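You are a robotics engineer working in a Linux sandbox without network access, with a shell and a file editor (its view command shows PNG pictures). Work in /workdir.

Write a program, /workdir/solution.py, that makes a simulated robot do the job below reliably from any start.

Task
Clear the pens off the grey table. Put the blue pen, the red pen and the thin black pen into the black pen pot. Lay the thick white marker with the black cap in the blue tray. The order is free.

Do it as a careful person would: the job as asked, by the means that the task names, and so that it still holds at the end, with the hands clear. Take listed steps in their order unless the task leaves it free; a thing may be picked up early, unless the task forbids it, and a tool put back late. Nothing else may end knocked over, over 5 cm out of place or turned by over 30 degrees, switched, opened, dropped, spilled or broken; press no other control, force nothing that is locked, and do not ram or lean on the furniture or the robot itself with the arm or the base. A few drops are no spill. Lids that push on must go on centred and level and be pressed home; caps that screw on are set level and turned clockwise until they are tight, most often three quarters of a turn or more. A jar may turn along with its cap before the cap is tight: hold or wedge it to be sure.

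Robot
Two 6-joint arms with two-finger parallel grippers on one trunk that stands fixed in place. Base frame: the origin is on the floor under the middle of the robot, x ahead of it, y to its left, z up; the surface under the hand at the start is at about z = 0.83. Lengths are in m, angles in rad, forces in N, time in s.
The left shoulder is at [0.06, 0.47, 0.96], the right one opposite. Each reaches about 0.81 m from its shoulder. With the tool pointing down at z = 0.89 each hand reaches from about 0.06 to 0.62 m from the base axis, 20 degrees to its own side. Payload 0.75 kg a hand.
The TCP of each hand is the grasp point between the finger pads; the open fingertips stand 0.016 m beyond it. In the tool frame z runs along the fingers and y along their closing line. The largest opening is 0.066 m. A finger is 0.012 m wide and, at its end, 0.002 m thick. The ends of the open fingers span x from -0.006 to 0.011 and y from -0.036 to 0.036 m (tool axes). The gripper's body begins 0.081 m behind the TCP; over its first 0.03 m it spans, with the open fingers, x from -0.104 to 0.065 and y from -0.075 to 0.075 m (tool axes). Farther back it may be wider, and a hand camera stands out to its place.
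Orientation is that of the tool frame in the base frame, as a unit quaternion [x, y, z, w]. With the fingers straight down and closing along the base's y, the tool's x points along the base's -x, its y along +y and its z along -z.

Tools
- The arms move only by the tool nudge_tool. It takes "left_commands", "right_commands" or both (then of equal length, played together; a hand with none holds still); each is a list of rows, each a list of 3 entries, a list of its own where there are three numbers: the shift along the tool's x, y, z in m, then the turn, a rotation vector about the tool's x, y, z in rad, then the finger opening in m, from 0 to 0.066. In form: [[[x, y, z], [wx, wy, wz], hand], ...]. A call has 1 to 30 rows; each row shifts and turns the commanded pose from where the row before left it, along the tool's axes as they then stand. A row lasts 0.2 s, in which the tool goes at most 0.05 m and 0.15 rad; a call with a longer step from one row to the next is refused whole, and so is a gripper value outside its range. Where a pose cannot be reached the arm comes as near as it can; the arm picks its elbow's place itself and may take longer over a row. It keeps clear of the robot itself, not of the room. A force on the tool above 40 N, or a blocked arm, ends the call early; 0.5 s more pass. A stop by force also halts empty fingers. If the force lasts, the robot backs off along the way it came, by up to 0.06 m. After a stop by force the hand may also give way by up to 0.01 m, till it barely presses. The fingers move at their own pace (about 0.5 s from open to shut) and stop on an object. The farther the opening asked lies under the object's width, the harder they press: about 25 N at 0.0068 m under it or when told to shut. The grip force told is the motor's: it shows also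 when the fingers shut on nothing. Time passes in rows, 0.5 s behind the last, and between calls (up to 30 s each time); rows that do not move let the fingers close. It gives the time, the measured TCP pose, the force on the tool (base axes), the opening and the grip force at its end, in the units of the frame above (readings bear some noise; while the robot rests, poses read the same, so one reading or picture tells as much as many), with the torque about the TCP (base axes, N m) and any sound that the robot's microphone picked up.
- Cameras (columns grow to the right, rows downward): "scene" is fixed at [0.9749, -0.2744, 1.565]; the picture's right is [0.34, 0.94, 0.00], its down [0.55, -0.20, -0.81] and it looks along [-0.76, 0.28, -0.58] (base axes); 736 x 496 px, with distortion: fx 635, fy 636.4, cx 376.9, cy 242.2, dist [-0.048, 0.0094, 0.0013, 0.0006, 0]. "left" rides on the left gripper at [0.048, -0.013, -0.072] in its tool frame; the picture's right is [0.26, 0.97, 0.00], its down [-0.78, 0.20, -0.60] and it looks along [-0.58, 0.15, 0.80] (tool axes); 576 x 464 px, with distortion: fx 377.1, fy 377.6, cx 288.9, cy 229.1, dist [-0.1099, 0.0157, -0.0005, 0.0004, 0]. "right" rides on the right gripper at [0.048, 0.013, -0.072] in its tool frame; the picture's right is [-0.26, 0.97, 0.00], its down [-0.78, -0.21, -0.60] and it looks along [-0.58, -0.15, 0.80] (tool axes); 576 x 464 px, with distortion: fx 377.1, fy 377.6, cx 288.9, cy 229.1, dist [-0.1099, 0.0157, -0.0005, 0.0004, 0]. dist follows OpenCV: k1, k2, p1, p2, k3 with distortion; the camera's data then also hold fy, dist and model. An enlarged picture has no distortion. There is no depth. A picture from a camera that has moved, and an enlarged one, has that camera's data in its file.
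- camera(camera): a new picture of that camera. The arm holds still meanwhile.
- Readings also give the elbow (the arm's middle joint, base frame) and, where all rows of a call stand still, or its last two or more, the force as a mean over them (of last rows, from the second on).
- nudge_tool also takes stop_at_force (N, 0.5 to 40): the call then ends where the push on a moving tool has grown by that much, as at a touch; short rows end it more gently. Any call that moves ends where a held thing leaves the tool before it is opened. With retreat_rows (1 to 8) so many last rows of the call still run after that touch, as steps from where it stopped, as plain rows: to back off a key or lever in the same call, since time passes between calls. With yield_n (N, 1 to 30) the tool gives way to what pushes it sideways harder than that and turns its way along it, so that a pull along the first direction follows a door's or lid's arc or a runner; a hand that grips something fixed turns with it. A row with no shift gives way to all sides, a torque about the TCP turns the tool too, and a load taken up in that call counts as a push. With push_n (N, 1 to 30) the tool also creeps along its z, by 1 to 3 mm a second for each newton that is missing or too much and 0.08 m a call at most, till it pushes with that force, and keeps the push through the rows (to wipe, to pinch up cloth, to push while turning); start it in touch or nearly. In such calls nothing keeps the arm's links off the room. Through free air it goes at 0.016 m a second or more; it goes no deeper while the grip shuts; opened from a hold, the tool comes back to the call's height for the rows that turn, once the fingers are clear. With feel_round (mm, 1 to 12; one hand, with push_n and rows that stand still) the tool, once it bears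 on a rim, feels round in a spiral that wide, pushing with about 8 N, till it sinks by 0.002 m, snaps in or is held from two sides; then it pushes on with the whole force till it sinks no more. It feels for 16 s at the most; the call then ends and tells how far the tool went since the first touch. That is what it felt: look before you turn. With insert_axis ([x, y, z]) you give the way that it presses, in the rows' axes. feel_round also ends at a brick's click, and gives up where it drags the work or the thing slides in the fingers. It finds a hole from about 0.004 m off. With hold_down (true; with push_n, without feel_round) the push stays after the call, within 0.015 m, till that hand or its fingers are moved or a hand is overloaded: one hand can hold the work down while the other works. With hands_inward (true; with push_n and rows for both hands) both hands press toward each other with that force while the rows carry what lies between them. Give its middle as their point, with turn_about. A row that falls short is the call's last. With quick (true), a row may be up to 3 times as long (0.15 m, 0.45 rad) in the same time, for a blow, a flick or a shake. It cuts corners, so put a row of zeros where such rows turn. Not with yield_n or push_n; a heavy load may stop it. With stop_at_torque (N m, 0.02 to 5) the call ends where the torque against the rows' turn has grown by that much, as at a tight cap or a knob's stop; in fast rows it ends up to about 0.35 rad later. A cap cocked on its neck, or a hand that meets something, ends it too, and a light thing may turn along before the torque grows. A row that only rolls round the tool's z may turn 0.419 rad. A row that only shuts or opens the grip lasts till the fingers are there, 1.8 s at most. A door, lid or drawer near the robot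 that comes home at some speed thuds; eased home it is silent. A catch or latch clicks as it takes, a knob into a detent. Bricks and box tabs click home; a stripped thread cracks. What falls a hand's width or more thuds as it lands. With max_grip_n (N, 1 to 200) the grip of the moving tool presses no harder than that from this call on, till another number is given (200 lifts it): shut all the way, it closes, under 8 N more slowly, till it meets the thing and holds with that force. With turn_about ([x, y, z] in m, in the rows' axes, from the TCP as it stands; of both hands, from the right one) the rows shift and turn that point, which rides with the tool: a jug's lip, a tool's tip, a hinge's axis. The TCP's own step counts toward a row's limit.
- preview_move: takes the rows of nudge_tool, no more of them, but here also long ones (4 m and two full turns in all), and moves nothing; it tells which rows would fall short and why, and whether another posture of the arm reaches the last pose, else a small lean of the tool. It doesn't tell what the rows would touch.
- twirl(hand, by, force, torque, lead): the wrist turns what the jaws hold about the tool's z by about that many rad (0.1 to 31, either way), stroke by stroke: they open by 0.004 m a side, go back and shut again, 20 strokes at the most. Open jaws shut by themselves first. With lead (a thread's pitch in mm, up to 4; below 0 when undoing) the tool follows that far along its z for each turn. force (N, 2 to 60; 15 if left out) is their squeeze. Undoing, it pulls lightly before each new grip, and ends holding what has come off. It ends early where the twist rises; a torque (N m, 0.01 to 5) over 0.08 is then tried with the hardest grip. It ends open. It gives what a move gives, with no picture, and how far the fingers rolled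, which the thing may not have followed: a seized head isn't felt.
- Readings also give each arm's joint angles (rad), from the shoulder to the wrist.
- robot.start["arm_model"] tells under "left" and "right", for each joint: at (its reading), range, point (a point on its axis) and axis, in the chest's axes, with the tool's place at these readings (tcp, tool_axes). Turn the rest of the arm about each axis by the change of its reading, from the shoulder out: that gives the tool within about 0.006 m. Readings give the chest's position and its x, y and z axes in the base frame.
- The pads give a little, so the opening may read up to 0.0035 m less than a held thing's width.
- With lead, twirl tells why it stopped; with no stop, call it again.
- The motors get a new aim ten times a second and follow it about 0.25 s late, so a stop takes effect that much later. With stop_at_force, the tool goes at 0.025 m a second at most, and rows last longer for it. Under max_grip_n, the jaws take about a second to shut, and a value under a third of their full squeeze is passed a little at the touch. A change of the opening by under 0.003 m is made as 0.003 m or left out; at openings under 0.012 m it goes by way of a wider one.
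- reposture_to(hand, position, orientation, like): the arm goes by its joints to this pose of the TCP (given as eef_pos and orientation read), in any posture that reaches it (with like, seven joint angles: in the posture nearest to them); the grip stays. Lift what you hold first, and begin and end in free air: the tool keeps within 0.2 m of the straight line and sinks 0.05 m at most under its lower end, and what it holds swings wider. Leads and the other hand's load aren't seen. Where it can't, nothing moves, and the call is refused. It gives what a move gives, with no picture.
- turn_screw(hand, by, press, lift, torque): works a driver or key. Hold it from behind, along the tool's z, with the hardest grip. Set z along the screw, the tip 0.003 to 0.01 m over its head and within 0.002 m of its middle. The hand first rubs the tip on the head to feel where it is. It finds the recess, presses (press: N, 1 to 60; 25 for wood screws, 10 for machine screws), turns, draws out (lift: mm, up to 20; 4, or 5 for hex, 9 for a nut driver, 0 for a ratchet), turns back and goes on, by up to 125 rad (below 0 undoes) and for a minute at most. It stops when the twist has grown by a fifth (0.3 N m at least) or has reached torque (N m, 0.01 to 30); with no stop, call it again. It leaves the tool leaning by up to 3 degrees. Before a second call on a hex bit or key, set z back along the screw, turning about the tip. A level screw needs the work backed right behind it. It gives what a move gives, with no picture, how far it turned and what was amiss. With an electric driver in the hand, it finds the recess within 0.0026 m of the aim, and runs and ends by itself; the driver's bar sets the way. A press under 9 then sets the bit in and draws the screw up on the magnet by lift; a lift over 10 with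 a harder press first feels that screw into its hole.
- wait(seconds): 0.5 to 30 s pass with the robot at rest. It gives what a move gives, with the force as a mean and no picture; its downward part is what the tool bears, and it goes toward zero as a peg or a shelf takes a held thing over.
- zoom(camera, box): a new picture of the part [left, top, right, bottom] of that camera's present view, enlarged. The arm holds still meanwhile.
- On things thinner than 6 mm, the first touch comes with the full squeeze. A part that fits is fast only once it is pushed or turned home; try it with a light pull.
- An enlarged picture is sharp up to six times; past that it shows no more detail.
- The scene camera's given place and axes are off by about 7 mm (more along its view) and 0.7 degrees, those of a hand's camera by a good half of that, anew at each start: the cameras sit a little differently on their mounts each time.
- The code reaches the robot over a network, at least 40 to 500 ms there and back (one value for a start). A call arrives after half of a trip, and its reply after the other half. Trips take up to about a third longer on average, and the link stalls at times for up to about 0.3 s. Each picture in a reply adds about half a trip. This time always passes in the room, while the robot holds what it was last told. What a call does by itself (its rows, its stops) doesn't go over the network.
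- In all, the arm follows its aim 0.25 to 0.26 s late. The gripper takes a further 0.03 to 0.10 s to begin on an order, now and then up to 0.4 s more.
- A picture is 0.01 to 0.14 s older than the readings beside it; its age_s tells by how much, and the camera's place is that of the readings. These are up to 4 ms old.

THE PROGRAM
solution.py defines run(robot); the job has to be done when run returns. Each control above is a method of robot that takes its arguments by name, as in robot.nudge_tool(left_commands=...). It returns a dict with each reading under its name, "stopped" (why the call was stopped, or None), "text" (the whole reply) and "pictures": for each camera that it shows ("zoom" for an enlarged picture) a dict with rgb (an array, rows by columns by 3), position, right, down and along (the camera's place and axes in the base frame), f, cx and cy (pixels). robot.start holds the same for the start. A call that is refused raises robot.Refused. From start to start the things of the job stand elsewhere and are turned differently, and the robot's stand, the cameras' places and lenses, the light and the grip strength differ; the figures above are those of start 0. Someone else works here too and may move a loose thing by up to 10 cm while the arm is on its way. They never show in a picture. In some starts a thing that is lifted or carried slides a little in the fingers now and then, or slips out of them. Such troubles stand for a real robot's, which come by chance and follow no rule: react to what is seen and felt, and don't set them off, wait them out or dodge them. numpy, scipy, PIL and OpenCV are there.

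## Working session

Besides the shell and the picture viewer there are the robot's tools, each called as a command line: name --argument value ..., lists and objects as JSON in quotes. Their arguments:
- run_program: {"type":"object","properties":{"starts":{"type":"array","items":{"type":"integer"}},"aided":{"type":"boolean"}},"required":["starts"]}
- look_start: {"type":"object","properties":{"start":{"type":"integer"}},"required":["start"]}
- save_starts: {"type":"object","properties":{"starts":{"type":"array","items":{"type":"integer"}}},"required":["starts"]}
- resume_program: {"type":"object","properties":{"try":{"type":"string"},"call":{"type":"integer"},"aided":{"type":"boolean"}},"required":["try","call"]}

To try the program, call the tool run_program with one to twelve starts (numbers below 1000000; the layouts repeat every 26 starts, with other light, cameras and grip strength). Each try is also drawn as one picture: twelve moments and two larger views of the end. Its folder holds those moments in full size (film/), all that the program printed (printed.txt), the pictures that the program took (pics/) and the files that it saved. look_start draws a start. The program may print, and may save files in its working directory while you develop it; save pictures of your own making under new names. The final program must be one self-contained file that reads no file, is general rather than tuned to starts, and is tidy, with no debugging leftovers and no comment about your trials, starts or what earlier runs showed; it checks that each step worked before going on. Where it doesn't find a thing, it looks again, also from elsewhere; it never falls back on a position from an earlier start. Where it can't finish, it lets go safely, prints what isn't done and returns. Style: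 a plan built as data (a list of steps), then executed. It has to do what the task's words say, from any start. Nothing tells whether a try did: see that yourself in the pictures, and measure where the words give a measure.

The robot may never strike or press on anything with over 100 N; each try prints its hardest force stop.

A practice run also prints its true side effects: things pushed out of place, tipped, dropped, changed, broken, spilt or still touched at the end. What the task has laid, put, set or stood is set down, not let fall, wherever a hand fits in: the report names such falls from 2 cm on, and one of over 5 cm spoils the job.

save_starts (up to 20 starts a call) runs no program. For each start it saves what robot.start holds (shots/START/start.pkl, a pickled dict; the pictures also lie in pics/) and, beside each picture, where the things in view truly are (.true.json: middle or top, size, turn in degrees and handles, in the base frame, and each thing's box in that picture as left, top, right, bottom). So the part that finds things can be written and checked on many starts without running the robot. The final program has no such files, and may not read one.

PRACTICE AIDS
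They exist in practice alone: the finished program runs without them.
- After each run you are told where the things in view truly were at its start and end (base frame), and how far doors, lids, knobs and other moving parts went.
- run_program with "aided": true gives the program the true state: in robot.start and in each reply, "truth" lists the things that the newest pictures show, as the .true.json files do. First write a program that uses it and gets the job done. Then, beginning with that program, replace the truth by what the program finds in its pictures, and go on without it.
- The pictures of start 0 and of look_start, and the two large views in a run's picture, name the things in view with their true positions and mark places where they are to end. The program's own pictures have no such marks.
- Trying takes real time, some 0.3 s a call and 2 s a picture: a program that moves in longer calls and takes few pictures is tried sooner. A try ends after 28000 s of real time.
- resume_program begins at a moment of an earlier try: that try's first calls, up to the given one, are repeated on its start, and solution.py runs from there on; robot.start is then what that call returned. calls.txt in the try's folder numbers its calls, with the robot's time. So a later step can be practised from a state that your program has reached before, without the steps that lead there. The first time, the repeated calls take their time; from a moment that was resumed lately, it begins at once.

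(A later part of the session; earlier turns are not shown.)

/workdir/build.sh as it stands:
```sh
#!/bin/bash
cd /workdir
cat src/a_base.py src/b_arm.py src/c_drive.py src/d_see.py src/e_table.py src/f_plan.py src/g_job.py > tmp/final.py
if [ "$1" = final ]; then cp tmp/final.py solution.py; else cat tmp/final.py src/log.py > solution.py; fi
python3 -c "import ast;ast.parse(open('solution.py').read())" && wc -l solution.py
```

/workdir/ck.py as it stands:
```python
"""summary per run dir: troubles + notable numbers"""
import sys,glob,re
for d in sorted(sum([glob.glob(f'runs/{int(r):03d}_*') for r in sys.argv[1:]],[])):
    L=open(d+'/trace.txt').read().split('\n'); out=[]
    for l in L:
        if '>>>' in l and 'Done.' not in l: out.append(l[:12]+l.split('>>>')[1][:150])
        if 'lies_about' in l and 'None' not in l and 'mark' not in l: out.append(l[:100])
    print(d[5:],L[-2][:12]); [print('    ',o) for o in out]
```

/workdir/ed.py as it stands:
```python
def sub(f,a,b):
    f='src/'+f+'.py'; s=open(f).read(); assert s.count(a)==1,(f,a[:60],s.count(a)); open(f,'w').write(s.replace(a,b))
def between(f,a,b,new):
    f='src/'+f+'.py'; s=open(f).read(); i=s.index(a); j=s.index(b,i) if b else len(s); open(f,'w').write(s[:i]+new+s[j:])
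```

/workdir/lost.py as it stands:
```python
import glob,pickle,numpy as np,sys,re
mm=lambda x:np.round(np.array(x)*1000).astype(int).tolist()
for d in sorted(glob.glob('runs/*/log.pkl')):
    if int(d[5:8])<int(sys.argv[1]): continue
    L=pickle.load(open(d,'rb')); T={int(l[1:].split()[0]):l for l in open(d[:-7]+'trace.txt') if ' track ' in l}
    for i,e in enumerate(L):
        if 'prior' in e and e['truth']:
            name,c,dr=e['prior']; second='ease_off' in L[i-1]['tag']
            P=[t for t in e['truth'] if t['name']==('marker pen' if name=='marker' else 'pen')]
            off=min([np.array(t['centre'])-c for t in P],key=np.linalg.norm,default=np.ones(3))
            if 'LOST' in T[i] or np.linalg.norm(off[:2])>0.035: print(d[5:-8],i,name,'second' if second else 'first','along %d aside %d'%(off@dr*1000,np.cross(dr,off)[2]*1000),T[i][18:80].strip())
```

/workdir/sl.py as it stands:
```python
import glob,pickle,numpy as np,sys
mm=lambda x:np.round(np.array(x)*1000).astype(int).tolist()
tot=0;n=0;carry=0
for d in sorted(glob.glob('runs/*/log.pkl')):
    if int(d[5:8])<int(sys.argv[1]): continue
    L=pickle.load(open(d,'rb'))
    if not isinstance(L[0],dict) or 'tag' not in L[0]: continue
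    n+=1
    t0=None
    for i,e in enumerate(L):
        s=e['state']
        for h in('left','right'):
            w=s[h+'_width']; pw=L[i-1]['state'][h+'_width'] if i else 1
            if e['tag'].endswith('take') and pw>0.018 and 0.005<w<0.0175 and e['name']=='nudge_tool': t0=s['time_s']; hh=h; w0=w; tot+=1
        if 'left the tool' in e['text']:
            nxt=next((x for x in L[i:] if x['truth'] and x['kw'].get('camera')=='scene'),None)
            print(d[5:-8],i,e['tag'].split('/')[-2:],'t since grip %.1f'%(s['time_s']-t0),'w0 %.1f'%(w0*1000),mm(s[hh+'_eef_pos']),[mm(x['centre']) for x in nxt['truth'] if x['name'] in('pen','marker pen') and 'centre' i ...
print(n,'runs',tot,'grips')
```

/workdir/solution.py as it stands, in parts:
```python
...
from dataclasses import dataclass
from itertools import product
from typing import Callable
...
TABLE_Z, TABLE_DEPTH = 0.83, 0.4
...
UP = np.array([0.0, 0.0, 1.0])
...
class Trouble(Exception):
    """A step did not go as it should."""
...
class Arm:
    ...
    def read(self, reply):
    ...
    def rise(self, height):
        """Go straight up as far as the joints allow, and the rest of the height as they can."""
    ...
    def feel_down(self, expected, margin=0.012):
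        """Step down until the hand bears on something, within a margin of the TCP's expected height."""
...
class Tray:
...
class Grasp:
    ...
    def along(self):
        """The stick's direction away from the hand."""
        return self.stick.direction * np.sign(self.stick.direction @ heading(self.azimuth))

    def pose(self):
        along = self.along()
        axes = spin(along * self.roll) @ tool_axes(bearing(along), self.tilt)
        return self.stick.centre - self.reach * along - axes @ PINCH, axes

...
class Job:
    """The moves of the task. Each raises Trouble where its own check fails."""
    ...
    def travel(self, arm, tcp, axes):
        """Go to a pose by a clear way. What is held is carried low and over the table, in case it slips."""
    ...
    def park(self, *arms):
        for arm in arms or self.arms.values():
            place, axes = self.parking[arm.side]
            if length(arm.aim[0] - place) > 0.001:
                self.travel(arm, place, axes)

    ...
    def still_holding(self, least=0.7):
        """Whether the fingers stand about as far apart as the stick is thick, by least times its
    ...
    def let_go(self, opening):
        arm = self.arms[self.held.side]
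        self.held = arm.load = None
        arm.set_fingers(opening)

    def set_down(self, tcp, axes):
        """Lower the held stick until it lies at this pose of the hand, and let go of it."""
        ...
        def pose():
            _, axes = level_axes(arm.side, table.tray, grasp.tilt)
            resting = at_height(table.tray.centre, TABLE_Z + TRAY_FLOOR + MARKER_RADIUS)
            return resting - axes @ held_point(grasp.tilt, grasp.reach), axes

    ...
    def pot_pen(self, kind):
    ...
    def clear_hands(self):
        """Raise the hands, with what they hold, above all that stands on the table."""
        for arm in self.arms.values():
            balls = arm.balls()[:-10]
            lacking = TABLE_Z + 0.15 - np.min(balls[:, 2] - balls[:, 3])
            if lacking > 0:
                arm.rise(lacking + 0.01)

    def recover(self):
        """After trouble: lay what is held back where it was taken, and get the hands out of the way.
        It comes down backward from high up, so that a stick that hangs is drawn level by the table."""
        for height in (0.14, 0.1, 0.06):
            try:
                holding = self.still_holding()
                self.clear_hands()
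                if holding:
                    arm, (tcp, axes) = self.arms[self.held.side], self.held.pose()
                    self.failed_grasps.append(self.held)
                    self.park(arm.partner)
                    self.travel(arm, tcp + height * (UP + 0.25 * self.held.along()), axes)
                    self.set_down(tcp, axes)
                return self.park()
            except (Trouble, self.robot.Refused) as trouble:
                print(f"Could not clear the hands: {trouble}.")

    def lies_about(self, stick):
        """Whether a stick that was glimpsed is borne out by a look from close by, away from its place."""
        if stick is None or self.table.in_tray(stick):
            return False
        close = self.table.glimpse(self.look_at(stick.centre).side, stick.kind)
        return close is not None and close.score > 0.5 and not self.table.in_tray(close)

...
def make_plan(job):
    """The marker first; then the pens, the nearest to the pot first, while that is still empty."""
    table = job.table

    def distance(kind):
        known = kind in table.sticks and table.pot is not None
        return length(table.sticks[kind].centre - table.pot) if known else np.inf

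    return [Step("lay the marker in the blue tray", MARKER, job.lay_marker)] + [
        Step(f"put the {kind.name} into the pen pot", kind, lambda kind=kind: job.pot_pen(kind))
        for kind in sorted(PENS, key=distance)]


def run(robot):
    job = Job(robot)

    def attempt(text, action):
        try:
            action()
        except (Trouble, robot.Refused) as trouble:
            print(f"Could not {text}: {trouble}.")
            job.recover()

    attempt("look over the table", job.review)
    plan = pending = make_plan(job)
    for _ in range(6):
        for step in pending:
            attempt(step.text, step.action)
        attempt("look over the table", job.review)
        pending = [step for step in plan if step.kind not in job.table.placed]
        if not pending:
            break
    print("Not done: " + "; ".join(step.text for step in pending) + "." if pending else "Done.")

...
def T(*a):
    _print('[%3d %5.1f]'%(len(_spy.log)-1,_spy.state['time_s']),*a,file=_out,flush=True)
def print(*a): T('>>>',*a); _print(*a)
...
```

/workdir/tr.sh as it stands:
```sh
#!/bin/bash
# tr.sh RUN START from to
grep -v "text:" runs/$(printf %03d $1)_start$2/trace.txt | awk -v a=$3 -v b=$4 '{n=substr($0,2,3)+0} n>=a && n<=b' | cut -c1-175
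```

run_program --starts '[144,147,160,161,162,163,164,165,166,167,168,169]' --aided true

```text
start 144: the program ran to its end; ended at 430 s after 237 calls; force stops 0; side effects: none; picture: runs/025_start144/film.png
truly, at the start (base frame, m): pen middle [0.466, 0.249, 0.835], turned -91.0 degrees; pen pot middle [0.293, 0.062, 0.878], turned -180.0 degrees; pen middle [0.374, 0.208, 0.835], turned 88.0 degrees; pen middle [0.44, -0.154, 0.835], turned 139.0 degrees; marker pen middle [0.304, -0.077, 0.839], turned -88.0 degrees; blue tray top [0.36, -0.435, 0.832], turned 41.0 degrees; blue tray middle [0.36, -0.435, 0.841], turned 41.0 degrees; blank pink-grip toothbrush middle [0.622, 0.071, 0.843], turned 0.0 degrees; blank orange-grip toothbrush middle [0.625, 0.033, 0.843], turned -1.0 degrees; blank green-grip toothbrush middle [0.627, 0.109, 0.843], turned 0.0 degrees; blank toothbrush middle [0.622, 0.147, 0.843], turned -1.0 degrees; grey tray middle [0.625, 0.09, 0.841], turned -90.0 degrees
truly, at the end (base frame, m): pen middle [0.3, 0.078, 0.894], turned -180.0 degrees; pen pot middle [0.293, 0.063, 0.878], turned -180.0 degrees; pen middle [0.316, 0.06, 0.901], turned 5.0 degrees; pen middle [0.297, 0.06, 0.896], turned 22.0 degrees; marker pen middle [0.361, -0.449, 0.843], turned -51.0 degrees; blue tray top [0.359, -0.435, 0.832], turned 41.0 degrees; blue tray middle [0.359, -0.435, 0.841], turned 41.0 degrees
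truly, parts that move: belt switch turns from 0 (shut) to 60 (open) degrees: 0 at the start, 0 to 0 on the way, 0 at the end
Could not put the red pen into the pen pot: the red pen is no longer in front of the fingers.
Done.
calls 238 time 429.2

start 147: the program ran to its end; ended at 417 s after 291 calls; force stops 0; side effects: none; picture: runs/025_start147/film.png
truly, at the start (base frame, m): pen middle [0.26, 0.139, 0.835], turned 119.0 degrees; pen pot middle [0.406, 0.029, 0.878], turned -171.0 degrees; pen middle [0.431, 0.266, 0.835], turned -162.0 degrees; pen middle [0.233, -0.155, 0.835], turned -93.0 degrees; marker pen middle [0.369, -0.172, 0.839], turned -80.0 degrees; blue tray top [0.341, -0.398, 0.832], turned 6.0 degrees; blue tray middle [0.341, -0.398, 0.841], turned 6.0 degrees; blank pink-grip toothbrush middle [0.572, 0.071, 0.843], turned 0.0 degrees; blank toothbrush middle [0.572, 0.147, 0.843], turned -1.0 degrees; blank green-grip toothbrush middle [0.577, 0.109, 0.843], turned 0.0 degrees; grey tray middle [0.575, 0.09, 0.841], turned -90.0 degrees; blank orange-grip toothbrush middle [0.575, 0.033, 0.843], turned -1.0 degrees
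truly, at the end (base frame, m): pen middle [0.417, 0.033, 0.893], turned 163.0 degrees; pen pot middle [0.407, 0.026, 0.878], turned -170.0 degrees; pen middle [0.413, 0.022, 0.892], turned 164.0 degrees; pen middle [0.41, 0.01, 0.894], turned 166.0 degrees; marker pen middle [0.342, -0.405, 0.843], turned 94.0 degrees; blue tray top [0.34, -0.398, 0.832], turned 6.0 degrees; blue tray middle [0.34, -0.398, 0.841], turned 6.0 degrees; sponge middle [0.52, -0.54, 0.846]; hex key middle [0.525, -0.63, 0.832], turned -10.0 degrees; belt switch middle [0.54, -0.735, 0.9], turned to 0.0 degrees (shut 0.0, open 60.0)
truly, parts that move: belt switch turns from 0 (shut) to 60 (open) degrees: 0 at the start, 0 to 0 on the way, 0 at the end
Could not put the blue pen into the pen pot: the right arm was halted: stopped in row 10 (right hand): the held thing left the tool; the commanded pose is now the measured one.
Could not put the black pen into the pen pot: the left arm was halted: stopped in row 4 (left hand): the held thing left the tool; the commanded pose is now the measured one.
Done.
calls 292 time 417.1

start 160: the program ran to its end; ended at 351 s after 232 calls; force stops 0; side effects: none; picture: runs/025_start160/film.png
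truly, at the start (base frame, m): pen middle [0.381, 0.214, 0.835], turned 88.0 degrees; pen pot middle [0.331, -0.09, 0.878], turned 170.0 degrees; pen middle [0.377, 0.042, 0.835], turned -5.0 degrees; pen middle [0.424, -0.134, 0.835], turned 93.0 degrees; marker pen middle [0.223, -0.243, 0.839], turned 86.0 degrees; blue tray top [0.353, -0.415, 0.832], turned 91.0 degrees; blue tray middle [0.353, -0.415, 0.841], turned 91.0 degrees
truly, at the end (base frame, m): pen middle [0.325, -0.084, 0.892], turned 146.0 degrees; pen pot middle [0.332, -0.09, 0.878], turned 170.0 degrees; pen middle [0.35, -0.071, 0.902], turned -152.0 degrees; pen middle [0.344, -0.094, 0.892], turned -148.0 degrees; marker pen middle [0.35, -0.415, 0.843], turned 5.0 degrees; blue tray top [0.353, -0.415, 0.832], turned 91.0 degrees; blue tray middle [0.353, -0.415, 0.841], turned 91.0 degrees; sponge middle [0.52, -0.59, 0.846]; belt switch middle [0.54, -0.785, 0.9], turned to 0.0 degrees (shut 0.0, open 60.0)
truly, parts that move: belt switch turns from 0 (shut) to 60 (open) degrees: 0 at the start, 0 to 0 on the way, 0 at the end
Could not lay the marker in the blue tray: the marker is no longer in front of the fingers.
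Done.
calls 233 time 348.5

start 161: the program ran to its end; ended at 321 s after 222 calls; force stops 0; side effects: none; picture: runs/025_start161/film.png
truly, at the start (base frame, m): pen middle [0.321, 0.26, 0.835], turned -73.0 degrees; pen pot middle [0.436, 0.109, 0.878], turned 176.0 degrees; pen middle [0.303, 0.144, 0.835], turned -4.0 degrees; pen middle [0.38, -0.055, 0.835], turned -116.0 degrees; marker pen middle [0.459, -0.102, 0.839], turned 96.0 degrees; blue tray top [0.357, -0.375, 0.832], turned -64.0 degrees; blue tray middle [0.357, -0.375, 0.841], turned -64.0 degrees; blank toothbrush middle [0.622, 0.197, 0.843], turned -1.0 degrees; blank pink-grip toothbrush middle [0.622, 0.121, 0.843], turned 0.0 degrees; blank green-grip toothbrush middle [0.627, 0.159, 0.843], turned 0.0 degrees; grey tray middle [0.625, 0.14, 0.841], turned -90.0 degrees; blank orange-grip toothbrush middle [0.625, 0.083, 0.843], turned -1.0 degrees
truly, at the end (base frame, m): pen middle [0.44, 0.125, 0.895], turned 176.0 degrees; pen pot middle [0.432, 0.11, 0.878], turned 179.0 degrees; pen middle [0.438, 0.114, 0.893], turned 179.0 degrees; pen middle [0.428, 0.099, 0.893], turned -151.0 degrees; marker pen middle [0.352, -0.375, 0.843], turned 29.0 degrees; blue tray top [0.357, -0.375, 0.832], turned -64.0 degrees; blue tray middle [0.357, -0.375, 0.841], turned -64.0 degrees; sponge middle [0.57, -0.49, 0.846]; belt switch middle [0.59, -0.685, 0.9], turned to 0.0 degrees (shut 0.0, open 60.0); hex key middle [0.575, -0.58, 0.832], turned -10.0 degrees
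truly, parts that move: belt switch turns from 0 (shut) to 60 (open) degrees: 0 at the start, 0 to 0 on the way, 0 at the end; belt speed dial turns from 0 (shut) to 120 (open) degrees: 0 at the start, 0 to 0 on the way, 0 at the end
Done.
calls 223 time 320.9

start 162: the program ran to its end; ended at 388 s after 232 calls; force stops 0; side effects: none; picture: runs/025_start162/film.png
truly, at the start (base frame, m): pen middle [0.448, 0.328, 0.835], turned -24.0 degrees; pen pot middle [0.385, -0.007, 0.878], turned -71.0 degrees; pen middle [0.335, 0.172, 0.835], turned -84.0 degrees; pen middle [0.562, -0.235, 0.835], turned -25.0 degrees; marker pen middle [0.368, -0.214, 0.839], turned 19.0 degrees; blue tray top [0.419, -0.434, 0.832], turned 22.0 degrees; blue tray middle [0.419, -0.434, 0.841], turned 22.0 degrees
truly, at the end (base frame, m): pen middle [0.405, -0.005, 0.9], turned 172.0 degrees; pen pot middle [0.384, -0.007, 0.878], turned -72.0 degrees; pen middle [0.401, -0.026, 0.903], turned 153.0 degrees; pen middle [0.39, -0.016, 0.893], turned 176.0 degrees; marker pen middle [0.426, -0.444, 0.843], turned 111.0 degrees; blue tray top [0.417, -0.434, 0.832], turned 22.0 degrees; blue tray middle [0.417, -0.434, 0.841], turned 22.0 degrees; sponge middle [0.62, -0.54, 0.846]
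Done.
calls 233 time 386.9

start 163: the program ran to its end; ended at 366 s after 233 calls; force stops 0; side effects: none; picture: runs/025_start163/film.png
truly, at the start (base frame, m): pen middle [0.47, 0.277, 0.835], turned -79.0 degrees; pen pot middle [0.344, 0.158, 0.878], turned 72.0 degrees; pen middle [0.37, 0.401, 0.835], turned 44.0 degrees; pen middle [0.536, 0.012, 0.835], turned -40.0 degrees; marker pen middle [0.296, -0.048, 0.839], turned 32.0 degrees; blue tray top [0.499, -0.195, 0.832], turned 97.0 degrees; blue tray middle [0.499, -0.195, 0.841], turned 97.0 degrees; blank pink-grip toothbrush middle [0.622, 0.221, 0.843], turned 0.0 degrees; blank orange-grip toothbrush middle [0.625, 0.183, 0.843], turned -1.0 degrees; blank green-grip toothbrush middle [0.627, 0.259, 0.843], turned 0.0 degrees; grey tray middle [0.625, 0.24, 0.841], turned -90.0 degrees; blank toothbrush middle [0.622, 0.297, 0.843], turned -1.0 degrees
truly, at the end (base frame, m): pen middle [0.347, 0.146, 0.894], turned 167.0 degrees; pen pot middle [0.343, 0.159, 0.878], turned 72.0 degrees; pen middle [0.352, 0.165, 0.893], turned 162.0 degrees; pen middle [0.346, 0.157, 0.895], turned 165.0 degrees; marker pen middle [0.493, -0.172, 0.843], turned 7.0 degrees; blue tray top [0.499, -0.195, 0.832], turned 96.0 degrees; belt switch middle [0.59, -0.585, 0.9], turned to 0.0 degrees (shut 0.0, open 60.0); belt speed dial middle [0.59, -0.65, 0.9], turned to 0.0 degrees (shut 0.0, open 120.0); sponge middle [0.57, -0.39, 0.846]; hex key middle [0.575, -0.48, 0.832], turned -10.0 degrees; lamp switch middle [0.59, -0.715, 0.9], turned to 60.0 degrees (shut 0.0, open 60.0)
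truly, parts that move: belt switch turns from 0 (shut) to 60 (open) degrees: 0 at the start, 0 to 0 on the way, 0 at the end; belt speed dial turns from 0 (shut) to 120 (open) degrees: 0 at the start, 0 to 0 on the way, 0 at the end; lamp switch turns from 0 (shut) to 60 (open) degrees: 60 at the start, 60 to 60 on the way, 60 at the end
Could not lay the marker in the blue tray: the marker is no longer in front of the fingers.
Done.
calls 234 time 364.1

start 164: the program ran to its end; ended at 392 s after 235 calls; force stops 0; side effects: none; picture: runs/025_start164/film.png
truly, at the start (base frame, m): pen middle [0.427, 0.177, 0.835], turned 176.0 degrees; pen pot middle [0.327, 0.083, 0.878], turned -108.0 degrees; pen middle [0.44, 0.33, 0.835], turned 165.0 degrees; pen middle [0.509, -0.046, 0.835], turned 161.0 degrees; marker pen middle [0.303, -0.041, 0.839], turned 14.0 degrees; blue tray top [0.383, -0.35, 0.832], turned -92.0 degrees; blue tray middle [0.383, -0.35, 0.841], turned -92.0 degrees; blank pink-grip toothbrush middle [0.622, 0.121, 0.843], turned 0.0 degrees
truly, at the end (base frame, m): pen middle [0.332, 0.088, 0.893], turned 16.0 degrees; pen pot middle [0.325, 0.084, 0.878], turned -108.0 degrees; pen middle [0.329, 0.1, 0.895], turned 18.0 degrees; pen middle [0.347, 0.079, 0.901], turned 5.0 degrees; marker pen middle [0.383, -0.324, 0.843], turned 2.0 degrees; blue tray top [0.383, -0.35, 0.832], turned -92.0 degrees; blue tray middle [0.383, -0.35, 0.841], turned -92.0 degrees; sponge middle [0.57, -0.49, 0.846]; belt switch middle [0.59, -0.685, 0.9], turned to 0.0 degrees (shut 0.0, open 60.0); hex key middle [0.575, -0.58, 0.832], turned -10.0 degrees
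truly, parts that move: belt switch turns from 0 (shut) to 60 (open) degrees: 0 at the start, 0 to 0 on the way, 0 at the end
Could not put the blue pen into the pen pot: the blue pen is no longer in front of the fingers.
Done.
calls 236 time 391.7

start 165: the program ran to its end; ended at 354 s after 246 calls; force stops 0; side effects: none; picture: runs/025_start165/film.png
truly, at the start (base frame, m): pen middle [0.269, 0.102, 0.835], turned 157.0 degrees; pen pot middle [0.397, 0.113, 0.878], turned 94.0 degrees; pen middle [0.383, 0.275, 0.835], turned -85.0 degrees; pen middle [0.395, -0.163, 0.835], turned -66.0 degrees; marker pen middle [0.287, -0.188, 0.839], turned -113.0 degrees; blue tray top [0.302, -0.407, 0.832], turned -8.0 degrees; blue tray middle [0.302, -0.407, 0.841], turned -8.0 degrees; blank pink-grip toothbrush middle [0.572, 0.071, 0.843], turned 0.0 degrees; blank orange-grip toothbrush middle [0.575, 0.033, 0.843], turned -1.0 degrees; blank green-grip toothbrush middle [0.577, 0.109, 0.843], turned 0.0 degrees; grey tray middle [0.575, 0.09, 0.841], turned -90.0 degrees; blank toothbrush middle [0.572, 0.147, 0.843], turned -1.0 degrees
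truly, at the end (base frame, m): pen middle [0.403, 0.128, 0.894], turned 12.0 degrees; pen pot middle [0.397, 0.113, 0.878], turned 94.0 degrees; pen middle [0.405, 0.104, 0.894], turned -171.0 degrees; pen middle [0.402, 0.117, 0.893], turned -166.0 degrees; marker pen middle [0.3, -0.39, 0.843], turned -96.0 degrees; blue tray top [0.302, -0.407, 0.832], turned -7.0 degrees; blue tray middle [0.302, -0.407, 0.841], turned -7.0 degrees; sponge middle [0.52, -0.54, 0.846]; hex key middle [0.525, -0.63, 0.832], turned -10.0 degrees; belt switch middle [0.54, -0.735, 0.9], turned to 0.0 degrees (shut 0.0, open 60.0)
truly, parts that move: belt switch turns from 0 (shut) to 60 (open) degrees: 0 at the start, 0 to 0 on the way, 0 at the end
Could not put the red pen into the pen pot: the left arm was halted: stopped in row 4 (left hand): the held thing left the tool; the commanded pose is now the measured one.
Done.
calls 247 time 354.2

start 166: the program ran to its end; ended at 333 s after 246 calls; force stops 0; side effects: none; picture: runs/025_start166/film.png
truly, at the start (base frame, m): pen middle [0.311, 0.128, 0.835], turned -148.0 degrees; pen pot middle [0.339, 0.002, 0.878], turned -64.0 degrees; pen middle [0.428, 0.252, 0.835], turned 70.0 degrees; pen middle [0.461, -0.005, 0.835], turned 74.0 degrees; marker pen middle [0.387, -0.222, 0.839], turned 130.0 degrees; blue tray top [0.345, -0.433, 0.832], turned 158.0 degrees; blue tray middle [0.345, -0.433, 0.841], turned 158.0 degrees; blank pink-grip toothbrush middle [0.622, 0.071, 0.843], turned 0.0 degrees; blank orange-grip toothbrush middle [0.625, 0.033, 0.843], turned -1.0 degrees; blank green-grip toothbrush middle [0.627, 0.109, 0.843], turned 0.0 degrees; blank toothbrush middle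 [0.622, 0.147, 0.843], turned -1.0 degrees; grey tray middle [0.625, 0.09, 0.841], turned -90.0 degrees
truly, at the end (base frame, m): pen middle [0.343, -0.007, 0.894], turned 171.0 degrees; pen pot middle [0.338, 0.002, 0.878], turned -64.0 degrees; pen middle [0.345, 0.002, 0.893], turned -11.0 degrees; pen middle [0.359, 0.008, 0.902], turned 24.0 degrees; marker pen middle [0.344, -0.436, 0.843], turned 64.0 degrees; blue tray top [0.345, -0.433, 0.832], turned 158.0 degrees; blue tray middle [0.345, -0.433, 0.841], turned 158.0 degrees; sponge middle [0.57, -0.54, 0.846]; hex key middle [0.575, -0.63, 0.832], turned -10.0 degrees
Could not put the blue pen into the pen pot: the blue pen is no longer in front of the fingers.
Done.
calls 247 time 333.2

start 167: the program ran to its end; ended at 322 s after 229 calls; force stops 0; side effects: none; picture: runs/025_start167/film.png
truly, at the start (base frame, m): pen middle [0.272, 0.262, 0.835], turned 93.0 degrees; pen pot middle [0.315, 0.003, 0.878], turned 150.0 degrees; pen middle [0.377, 0.175, 0.835], turned -95.0 degrees; pen middle [0.507, -0.09, 0.835], turned -93.0 degrees; marker pen middle [0.298, -0.131, 0.839], turned 143.0 degrees; blue tray top [0.338, -0.345, 0.832], turned 169.0 degrees; blue tray middle [0.338, -0.345, 0.841], turned 169.0 degrees; blank pink-grip toothbrush middle [0.622, 0.071, 0.843], turned 0.0 degrees; blank toothbrush middle [0.622, 0.147, 0.843], turned -1.0 degrees; blank green-grip toothbrush middle [0.627, 0.109, 0.843], turned 0.0 degrees
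truly, at the end (base frame, m): pen middle [0.321, 0.003, 0.893], turned -6.0 degrees; pen pot middle [0.314, 0.004, 0.878], turned 150.0 degrees; pen middle [0.319, -0.009, 0.894], turned 172.0 degrees; pen middle [0.333, 0.014, 0.901], turned 29.0 degrees; marker pen middle [0.338, -0.348, 0.843], turned 77.0 degrees; blue tray top [0.337, -0.345, 0.832], turned 169.0 degrees; blue tray middle [0.337, -0.345, 0.841], turned 169.0 degrees; sponge middle [0.57, -0.54, 0.846]; hex key middle [0.575, -0.63, 0.832], turned -10.0 degrees; belt switch middle [0.59, -0.735, 0.9], turned to 0.0 degrees (shut 0.0, open 60.0)
truly, parts that move: belt switch turns from 0 (shut) to 60 (open) degrees: 0 at the start, 0 to 0 on the way, 0 at the end
Done.
calls 230 time 321.3

start 168: the program ran to its end; ended at 325 s after 219 calls; force stops 0; side effects: none; picture: runs/025_start168/film.png
truly, at the start (base frame, m): pen middle [0.349, 0.223, 0.835], turned 77.0 degrees; pen pot middle [0.305, 0.078, 0.878], turned -121.0 degrees; pen middle [0.413, 0.186, 0.835], turned 83.0 degrees; pen middle [0.306, -0.206, 0.835], turned -1.0 degrees; marker pen middle [0.312, -0.099, 0.839], turned 61.0 degrees; blue tray top [0.347, -0.341, 0.832], turned -72.0 degrees; blue tray middle [0.347, -0.341, 0.841], turned -72.0 degrees; blank pink-grip toothbrush middle [0.622, 0.071, 0.843], turned 0.0 degrees; blank orange-grip toothbrush middle [0.625, 0.033, 0.843], turned -1.0 degrees; blank green-grip toothbrush middle [0.627, 0.109, 0.843], turned 0.0 degrees; blank toothbrush middle [0.622, 0.147, 0.843], turned -1.0 degrees; grey tray middle [0.625, 0.09, 0.841], turned -90.0 degrees
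truly, at the end (base frame, m): pen middle [0.31, 0.065, 0.894], turned -14.0 degrees; pen pot middle [0.305, 0.078, 0.878], turned -121.0 degrees; pen middle [0.312, 0.074, 0.892], turned -18.0 degrees; pen middle [0.292, 0.083, 0.894], turned 45.0 degrees; marker pen middle [0.337, -0.337, 0.843], turned 18.0 degrees; blue tray top [0.347, -0.341, 0.832], turned -72.0 degrees; blue tray middle [0.347, -0.341, 0.841], turned -72.0 degrees; sponge middle [0.57, -0.54, 0.846]; hex key middle [0.575, -0.63, 0.832], turned -10.0 degrees
truly, parts that move: belt switch turns from 0 (shut) to 60 (open) degrees: 0 at the start, 0 to 0 on the way, 0 at the end
Done.
calls 220 time 324.5

start 169: the program ran to its end; ended at 321 s after 228 calls; force stops 0; side effects: none; picture: runs/025_start169/film.png
truly, at the start (base frame, m): pen middle [0.327, 0.347, 0.835], turned -146.0 degrees; pen pot middle [0.263, 0.005, 0.878], turned 13.0 degrees; pen middle [0.289, 0.202, 0.835], turned -82.0 degrees; pen middle [0.365, -0.197, 0.835], turned -61.0 degrees; marker pen middle [0.237, -0.131, 0.839], turned -131.0 degrees; blue tray top [0.288, -0.406, 0.832], turned 88.0 degrees; sponge middle [0.52, -0.49, 0.846]; blue tray middle [0.288, -0.406, 0.841], turned 88.0 degrees; hex key middle [0.525, -0.58, 0.832], turned -10.0 degrees; belt switch middle [0.54, -0.685, 0.9], turned to 0.0 degrees (shut 0.0, open 60.0); blank pink-grip toothbrush middle [0.572, 0.121, 0.843], turned 0.0 degrees; blank orange-grip toothbrush middle [0.575, 0.083, 0.843], turned -1.0 degrees; grey tray middle [0.575, 0.14, 0.841], turned -90.0 degrees; blank green-grip toothbrush middle [0.577, 0.159, 0.843], turned 0.0 degrees; blank toothbrush middle [0.572, 0.197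, 0.843], turned -1.0 degrees
truly, at the end (base frame, m): pen middle [0.269, -0.004, 0.893], turned -30.0 degrees; pen pot middle [0.264, 0.003, 0.878], turned 13.0 degrees; pen middle [0.264, -0.012, 0.894], turned 151.0 degrees; pen middle [0.287, 0.009, 0.901], turned -4.0 degrees; marker pen middle [0.294, -0.408, 0.843], turned 177.0 degrees; blue tray top [0.286, -0.407, 0.832], turned 88.0 degrees; blue tray middle [0.286, -0.407, 0.841], turned 88.0 degrees; sponge middle [0.52, -0.49, 0.846]; belt switch middle [0.54, -0.685, 0.9], turned to 0.0 degrees (shut 0.0, open 60.0); hex key middle [0.525, -0.58, 0.832], turned -10.0 degrees
truly, parts that move: belt switch turns from 0 (shut) to 60 (open) degrees: 0 at the start, 0 to 0 on the way, 0 at the end; belt speed dial turns from 0 (shut) to 120 (open) degrees: 0 at the start, 0 to 0 on the way, 0 at the end
Could not lay the marker in the blue tray: the marker is no longer in front of the fingers.
Done.
calls 229 time 318.9
```

```bash
cd /workdir; python3 ck.py 25; python3 lost.py 25; grep -l Traceback runs/*/printed.txt; grep -H "Could not clear" runs/*/printed.txt | cut -c1-170 | tail; python3 pe.py 24 | head -5; python3 sl.py 24 | tail -12
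```

```text
025_start144 [237 429.2] 
     [ 57 121.1]  Could not put the red pen into the pen pot: the red pen is no longer in front of the fingers.
025_start147 [291 417.1] 
     [ 75 132.5]  Could not put the blue pen into the pen pot: the right arm was halted: stopped in row 10 (right hand): the held thing left the tool; the commanded po
     [ 94 158.1]  Could not put the black pen into the pen pot: the left arm was halted: stopped in row 4 (left hand): the held thing left the tool; the commanded pose
025_start160 [232 348.5] 
     [  9  26.1]  Could not lay the marker in the blue tray: the marker is no longer in front of the fingers.
025_start161 [222 320.9] 
025_start162 [232 386.9] 
025_start163 [233 364.1] 
     [  9  30.5]  Could not lay the marker in the blue tray: the marker is no longer in front of the fingers.
025_start164 [235 391.7] 
     [ 54 102.9]  Could not put the blue pen into the pen pot: the blue pen is no longer in front of the fingers.
025_start165 [246 354.2] 
     [181 254.7]  Could not put the red pen into the pen pot: the left arm was halted: stopped in row 4 (left hand): the held thing left the tool; the commanded pose i
025_start166 [246 333.2] 
     [117 168.0]  Could not put the blue pen into the pen pot: the blue pen is no longer in front of the fingers.
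025_start167 [229 321.3] 
025_start168 [219 324.5] 
025_start169 [228 318.9] 
     [  9  26.2]  Could not lay the marker in the blue tray: the marker is no longer in front of the fingers.
025_start144 57 red pen first along -7 aside 72 LOST
025_start160 9 marker first along -9 aside -85 LOST
025_start163 9 marker first along 83 aside -56 LOST
025_start164 54 blue pen first along 35 aside -53 LOST
025_start166 117 blue pen first along -41 aside 69 LOST
025_start169 9 marker first along -13 aside 51 LOST
runs/005_start0/printed.txt
runs/006_start0/printed.txt
runs/019_start104/printed.txt:Could not clear the hands: the left arm was halted: stopped in row 4 (left hand): the held thing left the tool; the commanded pose is now th
at insertion 66 [ 6.  9. 11. 12. 14. 14.] []
hand 0 150 11 [ 8.  8.  8. 13. 18.]
hand 150 200 18 [ 9. 10. 14. 16. 17.]
hand 200 300 31 [10. 12. 15. 21. 31.]
scene along sd 27 aside sd 9
024_start147 156 ['pot_pen', 'take'] t since grip 2.0 w0 8.4 [239, -101, 915] [[425, 31, 894], [412, 21, 893], [238, -139, 836], [436, -198, 840]]
025_start147 72 ['stand_in_pot', 'travel'] t since grip 4.7 w0 11.0 [332, 84, 1014] [[337, 62, 835], [431, 266, 835], [233, -155, 835], [342, -405, 843]]
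025_start147 94 ['pot_pen', 'take'] t since grip 2.0 w0 8.1 [371, 241, 920] [[337, 62, 835], [415, 263, 835], [233, -155, 835], [342, -405, 843]]
025_start165 181 ['pot_pen', 'take'] t since grip 2.0 w0 11.0 [369, -104, 908] [[405, 120, 892], [403, 107, 893], [385, -140, 835], [300, -390, 843]]
22 runs 93 grips
```

```bash
cd /workdir && cat > /tmp/e.py <<'EOF'
from ed import *
between('g_job','    def recover(self):','    def lies_about','''    def lay_back(self, height):
        """Lay what is held where it was taken. It comes down backward from the height, so that a stick
        that hangs is drawn level by the table."""
        arm, (tcp, axes) = self.arms[self.held.side], self.held.pose()
        self.failed_grasps.append(self.held)
        self.park(arm.partner)
        self.travel(arm, tcp + height * (UP + 0.25 * self.held.along()), axes)
        self.set_down(tcp, axes)

    def lower_and_let_go(self):
        """As a last resort, lower what is held straight down till it touches something, and let go of it."""
        arm = self.arms[self.held.side]
        arm.feel_down(arm.tcp[2], margin=arm.tcp[2] - TABLE_Z)
        self.let_go(self.held.opening)
        self.clear_hands()

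    def recover(self):
        """After trouble: put down what is held, by one way or the next, and get the hands out of the way."""
        for put_down in [partial(self.lay_back, height) for height in (0.14, 0.1, 0.06)] + [self.lower_and_let_go]:
            try:
                holding = self.still_holding()
                self.clear_hands()
                if holding:
                    put_down()
                return self.park()
            except (Trouble, self.robot.Refused) as trouble:
                print(f"Could not clear the hands this time: {trouble}.")

''')
sub('g_job','lambda kind=kind: job.pot_pen(kind))','partial(job.pot_pen, kind))')
sub('g_job','print(f"Could not {text}: {trouble}.")','print(f"Could not {text} this time: {trouble}.")')
sub('g_job','''    print("Not done: " + "; ".join(step.text for step in pending) + "." if pending else "Done.")''','''    if pending:
        print("Not done: " + "; ".join(step.text for step in pending) + ".")
    else:
        print("Done: the three pens stand in the pot and the marker lies in the tray.")''')
sub('a_base','from itertools import product','from functools import partial\nfrom itertools import product')
EOF
PYTHONPATH=. python3 /tmp/e.py && ./build.sh final && awk 'length>120 {print FILENAME": "FNR": "length}' solution.py
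python3 - <<'EOF'
import ast,re,collections
s=open('/workdir/solution.py').read(); t=ast.parse(s)
names=collections.Counter(re.findall(r'[A-Za-z_]\w*',s))
defs=set()
for n in ast.walk(t):
    if isinstance(n,(ast.FunctionDef,ast.ClassDef)): defs.add(n.name)
    if isinstance(n,ast.Name) and isinstance(n.ctx,ast.Store): defs.add(n.id)
    if isinstance(n,ast.Attribute) and isinstance(n.ctx,ast.Store): defs.add(n.attr)
    if isinstance(n,ast.arg): defs.add(n.arg)
    if isinstance(n,ast.alias): defs.add(n.asname or n.name)
print([d for d in defs if names[d]<2])
# unused locals/args per function
for f in ast.walk(t):
    if isinstance(f,ast.FunctionDef):
        loads={n.id for n in ast.walk(f) if isinstance(n,ast.Name) and isinstance(n.ctx,ast.Load)}
        st={n.id for n in ast.walk(f) if isinstance(n,ast.Name) and isinstance(n.ctx,ast.Store)}|{a.arg for a in f.args.args}
        u=st-loads-{'_','self'}
        if u: print(f.name,u)
import builtins
top={n.name for n in t.body if isinstance(n,(ast.FunctionDef,ast.ClassDef))}
loads={n.id for n in ast.walk(t) if isinstance(n,ast.Name) and isinstance(n.ctx,ast.Load)}
print('undefined',loads-defs-set(dir(builtins))-{h.name for h in ast.walk(t) if isinstance(h,ast.ExceptHandler)})
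print(len(s.split('\n')))
EOF
grep -nE "open\(|truth|pickle|trial|start [0-9]" solution.py; grep -n "#" solution.py | grep -v "# ----" | cut -c1-170
```

```text
1623 solution.py
['run']
undefined set()
1624
76:# Waist, shoulder, elbow, forearm roll, wrist bend and hand roll. The wrist stays bent to
77:# one side, so that no path between two postures crosses its singularity.
80:# Balls (x, y, z, radius) in the tool frame; a finger's y counts from its pad.
168:        self.load = None  # Balls in the tool frame that cover what it holds.
171:        self.former_push = self.push  # Before its last move.
178:        self.push = reply[f"{self.side}_wrist_force"][2]  # Upward, with the joints' friction in it.
340:UNKNOWN = 0.3  # Evidence runs up to 1 for a full match; what is hidden counts this much.
478:    sections: tuple  # The barrel and the black part, each as (feature, full contrast, from, to).
479:    steps: tuple  # The barrel's feature ends sharply: (full contrast, at this place, and at this).
705:    yaw: float  # Of its long side.
762:    swing: float  # How far it has swung on between the fingers.
832:        self.from_afar = {}  # The places of the things in the scene camera's last survey.
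833:        self.measures = {}  # The scene camera's error as each thing has shown it, with its play.
839:        self.ghosts = []  # Sticks that a closer look did not bear out; from afar they count for less.
968:            place += error - self.scene_error  # In place, so that the thing that holds it moves along.
970:                del self.from_afar[thing]  # It has been moved since.
1004:PINCH = np.array([0.005, 0.0, 0.0125])  # Where the fingertips hold a stick, in the tool frame.
1007:PEN_HIGH, PEN_HOVER = 0.21, 0.145  # Heights of a held pen's tip above the table, over the pot.
1021:    swing: float = 0.0  # How far the stick has since swung on between the fingers.
1022:    setbacks: int = 0  # How often its delivery has had to begin again.
1166:        self.held = None  # The grasp by which a stick is being held.
1400:            self.table.pot = None  # It has to be seen anew.
1467:        swing = max(grasp.swing + (best.swing if best else 0.0), 0.0)  # Its weight swings it one way only.
1482:        aside = heading(2.4 * grasp.setbacks) * (0.008 if grasp.setbacks else 0.0)  # Past a pen in the way.
1498:        lowest = at_height(error, min(error[2], 0.0))  # The tip is taken to hang as low as it may.
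```

```bash
cd /workdir && ./build.sh && cat >> solution.py <<'EOF'

# ---- test of the rarely used branches
_take=Job.take; _n=[0]
def _take2(j,kind):
    _take(j,kind); _n[0]+=1
    if _n[0]==2:
        a=j.arms[j.held.side]; a.rise(0.06); T('TEST last resort'); j.lower_and_let_go(); raise Trouble('test')
    if _n[0]==3:
        T('TEST pot belief shifted'); j.table.pot=j.table.pot+np.array([0.0,0.07,0.0])
    if _n[0]==1:
        T('TEST tray belief shifted'); j.table.tray=Tray(j.table.tray.centre+np.array([0.0,0.07,0.0]),j.table.tray.yaw)
Job.take=_take2
EOF
```

```text
1690 solution.py
```

run_program --starts '[161,167,168]' --aided true

```text
start 161: the program ran to its end; ended at 411 s after 311 calls; force stops 0; side effects: none; picture: runs/026_start161/film.png
truly, at the start (base frame, m): pen middle [0.321, 0.26, 0.835], turned -73.0 degrees; pen pot middle [0.436, 0.109, 0.878], turned 176.0 degrees; pen middle [0.303, 0.144, 0.835], turned -4.0 degrees; pen middle [0.38, -0.055, 0.835], turned -116.0 degrees; marker pen middle [0.459, -0.102, 0.839], turned 96.0 degrees; blue tray top [0.357, -0.375, 0.832], turned -64.0 degrees; blue tray middle [0.357, -0.375, 0.841], turned -64.0 degrees; blank toothbrush middle [0.622, 0.197, 0.843], turned -1.0 degrees; blank pink-grip toothbrush middle [0.622, 0.121, 0.843], turned 0.0 degrees; blank green-grip toothbrush middle [0.627, 0.159, 0.843], turned 0.0 degrees; grey tray middle [0.625, 0.14, 0.841], turned -90.0 degrees; blank orange-grip toothbrush middle [0.625, 0.083, 0.843], turned -1.0 degrees
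truly, at the end (base frame, m): pen middle [0.435, 0.115, 0.896], turned -164.0 degrees; pen pot middle [0.435, 0.11, 0.878], turned 179.0 degrees; pen middle [0.442, 0.126, 0.894], turned 178.0 degrees; pen middle [0.432, 0.1, 0.893], turned -147.0 degrees; marker pen middle [0.355, -0.376, 0.843], turned 28.0 degrees; blue tray top [0.357, -0.375, 0.832], turned -64.0 degrees; blue tray middle [0.357, -0.375, 0.841], turned -64.0 degrees; sponge middle [0.57, -0.49, 0.846]; belt switch middle [0.59, -0.685, 0.9], turned to 0.0 degrees (shut 0.0, open 60.0); hex key middle [0.575, -0.58, 0.832], turned -10.0 degrees
truly, parts that move: belt switch turns from 0 (shut) to 60 (open) degrees: 0 at the start, 0 to 0 on the way, 0 at the end; belt speed dial turns from 0 (shut) to 120 (open) degrees: 0 at the start, 0 to 0 on the way, 0 at the end
Could not lay the marker in the blue tray this time: the marker is no longer in front of the fingers.
Could not put the blue pen into the pen pot this time: test.
Beginning again with the black pen: the pot is not where it was.
Done: the three pens stand in the pot and the marker lies in the tray.
calls 312 time 410.2

start 167: the program ran to its end; ended at 439 s after 337 calls; force stops 0; side effects: none; picture: runs/026_start167/film.png
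truly, at the start (base frame, m): pen middle [0.272, 0.262, 0.835], turned 93.0 degrees; pen pot middle [0.315, 0.003, 0.878], turned 150.0 degrees; pen middle [0.377, 0.175, 0.835], turned -95.0 degrees; pen middle [0.507, -0.09, 0.835], turned -93.0 degrees; marker pen middle [0.298, -0.131, 0.839], turned 143.0 degrees; blue tray top [0.338, -0.345, 0.832], turned 169.0 degrees; blue tray middle [0.338, -0.345, 0.841], turned 169.0 degrees; blank pink-grip toothbrush middle [0.622, 0.071, 0.843], turned 0.0 degrees; blank toothbrush middle [0.622, 0.147, 0.843], turned -1.0 degrees; blank green-grip toothbrush middle [0.627, 0.109, 0.843], turned 0.0 degrees
truly, at the end (base frame, m): pen middle [0.335, -0.011, 0.902], turned -19.0 degrees; pen pot middle [0.315, 0.003, 0.878], turned 150.0 degrees; pen middle [0.314, -0.008, 0.894], turned 143.0 degrees; pen middle [0.334, 0.011, 0.899], turned 0.0 degrees; marker pen middle [0.334, -0.345, 0.843], turned 78.0 degrees; blue tray top [0.338, -0.345, 0.832], turned 169.0 degrees; blue tray middle [0.338, -0.345, 0.841], turned 169.0 degrees; sponge middle [0.57, -0.54, 0.846]; hex key middle [0.575, -0.63, 0.832], turned -10.0 degrees; belt switch middle [0.59, -0.735, 0.9], turned to 0.0 degrees (shut 0.0, open 60.0)
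truly, parts that move: belt switch turns from 0 (shut) to 60 (open) degrees: 0 at the start, 0 to 0 on the way, 0 at the end
Could not put the black pen into the pen pot this time: test.
Beginning again with the red pen: the pot is not where it was.
Could not put the black pen into the pen pot this time: the black pen is not between the fingers.
Done: the three pens stand in the pot and the marker lies in the tray.
calls 338 time 438.9

start 168: the program ran to its end; ended at 430 s after 318 calls; force stops 0; side effects: none; picture: runs/026_start168/film.png
truly, at the start (base frame, m): pen middle [0.349, 0.223, 0.835], turned 77.0 degrees; pen pot middle [0.305, 0.078, 0.878], turned -121.0 degrees; pen middle [0.413, 0.186, 0.835], turned 83.0 degrees; pen middle [0.306, -0.206, 0.835], turned -1.0 degrees; marker pen middle [0.312, -0.099, 0.839], turned 61.0 degrees; blue tray top [0.347, -0.341, 0.832], turned -72.0 degrees; blue tray middle [0.347, -0.341, 0.841], turned -72.0 degrees; blank pink-grip toothbrush middle [0.622, 0.071, 0.843], turned 0.0 degrees; blank orange-grip toothbrush middle [0.625, 0.033, 0.843], turned -1.0 degrees; blank green-grip toothbrush middle [0.627, 0.109, 0.843], turned 0.0 degrees; blank toothbrush middle [0.622, 0.147, 0.843], turned -1.0 degrees; grey tray middle [0.625, 0.09, 0.841], turned -90.0 degrees
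truly, at the end (base frame, m): pen middle [0.31, 0.076, 0.892], turned 9.0 degrees; pen pot middle [0.301, 0.076, 0.878], turned -119.0 degrees; pen middle [0.319, 0.09, 0.901], turned 8.0 degrees; pen middle [0.288, 0.071, 0.894], turned 83.0 degrees; marker pen middle [0.337, -0.338, 0.843], turned 19.0 degrees; blue tray top [0.346, -0.341, 0.832], turned -72.0 degrees; blue tray middle [0.346, -0.341, 0.841], turned -72.0 degrees; sponge middle [0.57, -0.54, 0.846]; hex key middle [0.575, -0.63, 0.832], turned -10.0 degrees; belt switch middle [0.59, -0.735, 0.9], turned to 0.0 degrees (shut 0.0, open 60.0)
truly, parts that move: belt switch turns from 0 (shut) to 60 (open) degrees: 0 at the start, 0 to 0 on the way, 0 at the end
Could not lay the marker in the blue tray this time: the marker is no longer in front of the fingers.
Could not put the black pen into the pen pot this time: test.
Beginning again with the red pen: the pot is not where it was.
Done: the three pens stand in the pot and the marker lies in the tray.
calls 319 time 429.7
```

```bash
cd /workdir && python3 ck.py 26; grep -n -A8 "TEST last" runs/026_start167/trace.txt | grep -v text: | cut -c1-170; n=$(grep "not between" runs/026_start167/trace.txt | head -1 | cut -c2-4); ./tr.sh 26 167 $((n-25)) $((n+22)) | grep -v calibrate
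```

```text
026_start161 [311 410.2] 
     [  9  27.2]  Could not lay the marker in the blue tray this time: the marker is no longer in front of the fingers.
     [146 192.3]  Could not put the blue pen into the pen pot this time: test.
     [177 238.6]  Beginning again with the black pen: the pot is not where it was.
     [311 410.2]  Done: the three pens stand in the pot and the marker lies in the tray.
026_start167 [337 438.9] 
     [117 140.6]  Could not put the black pen into the pen pot this time: test.
     [149 187.1]  Beginning again with the red pen: the pot is not where it was.
     [273 352.8]  Could not put the black pen into the pen pot this time: the black pen is not between the fingers.
     [337 438.9]  Done: the three pens stand in the pot and the marker lies in the tray.
026_start168 [318 429.7] 
     [  9  27.4]  Could not lay the marker in the blue tray this time: the marker is no longer in front of the fingers.
     [142 189.0]  Could not put the black pen into the pen pot this time: test.
     [172 235.2]  Beginning again with the red pen: the pot is not where it was.
     [318 429.7]  Done: the three pens stand in the pot and the marker lies in the tray.
29:[ 64  94.1] TEST last resort
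30-[115 137.7] feel_down dz -130.9 lag 10.3 F [0.4, 2.4, 13.2]
31-[115 137.7] let_go at [381, 239, 849] [0.4, 2.4, 13.2] pot [309, 4, 826]
32-[116 138.7] set_fingers 40 -> 38.8 F [6.7, 0.0, 11.7]
33-[117 140.6] >>> Could not put the black pen into the pen pot this time: test.
34-[121 145.3] survey scene | mark [332, -348, 839] 81 0.83 | red  [511, -86, 835] -92 0.86 | blue [268, 267, 835] 90 0.74 | blac [379, 195, 835] -93 0.98 | pot [309, 5, 
35-[121 145.3] choose_grasp right az 88 tilt 35 roll 0 reach 43 open 40
36-[123 153.5] calibrate [9, 1] pot [308, 4]
37-[123 153.5] survey right | red  [508, -85, 834] -92 0.86 | blac [376, 203, 833] 87 0.88 | pot [308, 4, 826] tray [337, -346] edge 243
[251 314.9] watch_pot [6, 3] [3, 1]
[251 314.9] leaning_pen_score 1.00
[251 314.9] leaning_pen_score 0.87
[252 314.9] lies_about None False
[254 323.2] survey scene | mark [331, -349, 839] 80 0.83 | blac [379, 201, 835] 87 0.98 | pot [309, 4, 826] tray [338, -347] edge 242
[254 323.2] lies_about mark [331, -349, 839] 80 0.83 False
[256 323.2] survey scene | mark [331, -349, 839] 80 0.83 | blac [379, 194, 835] -93 0.98 | pot [308, 4, 826] tray [337, -347] edge 242
[256 323.2] choose_grasp left az -93 tilt 35 roll 0 reach 43 open 40
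[258 335.6] survey left | blac [385, 195, 837] -95 0.86 | pot [308, 4, 826] tray [337, -347] edge 242
[258 335.6] choose_grasp left az -95 tilt 35 roll 0 reach 43 open 40
[261 340.1] track blac [383, 190, 835] -94 0.77 moved [-2, -5, -2] reach 65 aside -7 below 33
[266 345.0] feel_down dz 1.8 lag 8.9 F [1.7, 3.2, 13.5]
[270 347.5] track blac [382, 188, 834] -93 0.81 moved [-1, -2, -1] reach 44 aside 1 below 2
[271 349.3] set_fingers 0 -> 9.4 F [3.6, -0.8, -1.0]
[272 350.7] let_go at [380, 252, 922] [0.3, -1.8, -10.4] pot [308, 3, 826]
[273 352.8] set_fingers 40 -> 40.0 F [0.7, -1.7, -0.7]
[273 352.8] >>> Could not put the black pen into the pen pot this time: the black pen is not between the fingers.
[276 358.0] survey scene | mark [331, -349, 839] 80 0.83 | blac [378, 236, 835] 83 0.98 | pot [308, 3, 826] tray [338, -348] edge 243
[276 358.0] lies_about mark [331, -349, 839] 80 0.83 False
[278 358.0] survey scene | mark [331, -349, 839] 81 0.83 | blac [378, 236, 835] 83 0.97 | pot [307, 3, 825] tray [338, -348] edge 243
[278 358.0] choose_grasp left az 263 tilt 35 roll 0 reach 43 open 40
[280 369.1] survey left | blac [382, 234, 842] -94 0.86 | pot [307, 3, 825] tray [338, -348] edge 243
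[280 369.1] choose_grasp left az -94 tilt 35 roll 0 reach 43 open 40
[283 373.7] track blac [380, 230, 838] -95 0.80 moved [-2, -3, -4] reach 62 aside -5 below 32
[290 380.3] feel_down dz -2.4 lag 9.6 F [-2.0, 4.4, 15.6]
[294 382.8] track blac [381, 223, 834] -96 0.89 moved [1, -7, -4] reach 49 aside 3 below 3
[295 384.4] set_fingers 0 -> 8.4 F [5.9, 0.3, -0.1]
```

```bash
cd /workdir && rm -rf tmp/src_v5 && cp -r src tmp/src_v5 && ./build.sh final && tail -45 solution.py && md5sum solution.py && grep -cE "truth|pickle|_spy|TEST" solution.py
```

```text
1623 solution.py


@dataclass
class Step:
    text: str
    kind: Kind
    action: Callable


def make_plan(job):
    """The marker first; then the pens, the nearest to the pot first, while that is still empty."""
    table = job.table

    def distance(kind):
        known = kind in table.sticks and table.pot is not None
        return length(table.sticks[kind].centre - table.pot) if known else np.inf

    return [Step("lay the marker in the blue tray", MARKER, job.lay_marker)] + [
        Step(f"put the {kind.name} into the pen pot", kind, partial(job.pot_pen, kind))
        for kind in sorted(PENS, key=distance)]


def run(robot):
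    job = Job(robot)

    def attempt(text, action):
        try:
            action()
        except (Trouble, robot.Refused) as trouble:
            print(f"Could not {text} this time: {trouble}.")
            job.recover()

    attempt("look over the table", job.review)
    plan = pending = make_plan(job)
    for _ in range(6):
        for step in pending:
            attempt(step.text, step.action)
        attempt("look over the table", job.review)
        pending = [step for step in plan if step.kind not in job.table.placed]
        if not pending:
            break
    if pending:
        print("Not done: " + "; ".join(step.text for step in pending) + ".")
    else:
        print("Done: the three pens stand in the pot and the marker lies in the tray.")
032a7cde739dcaa91c24ccffc1c39e6e  solution.py
0
```

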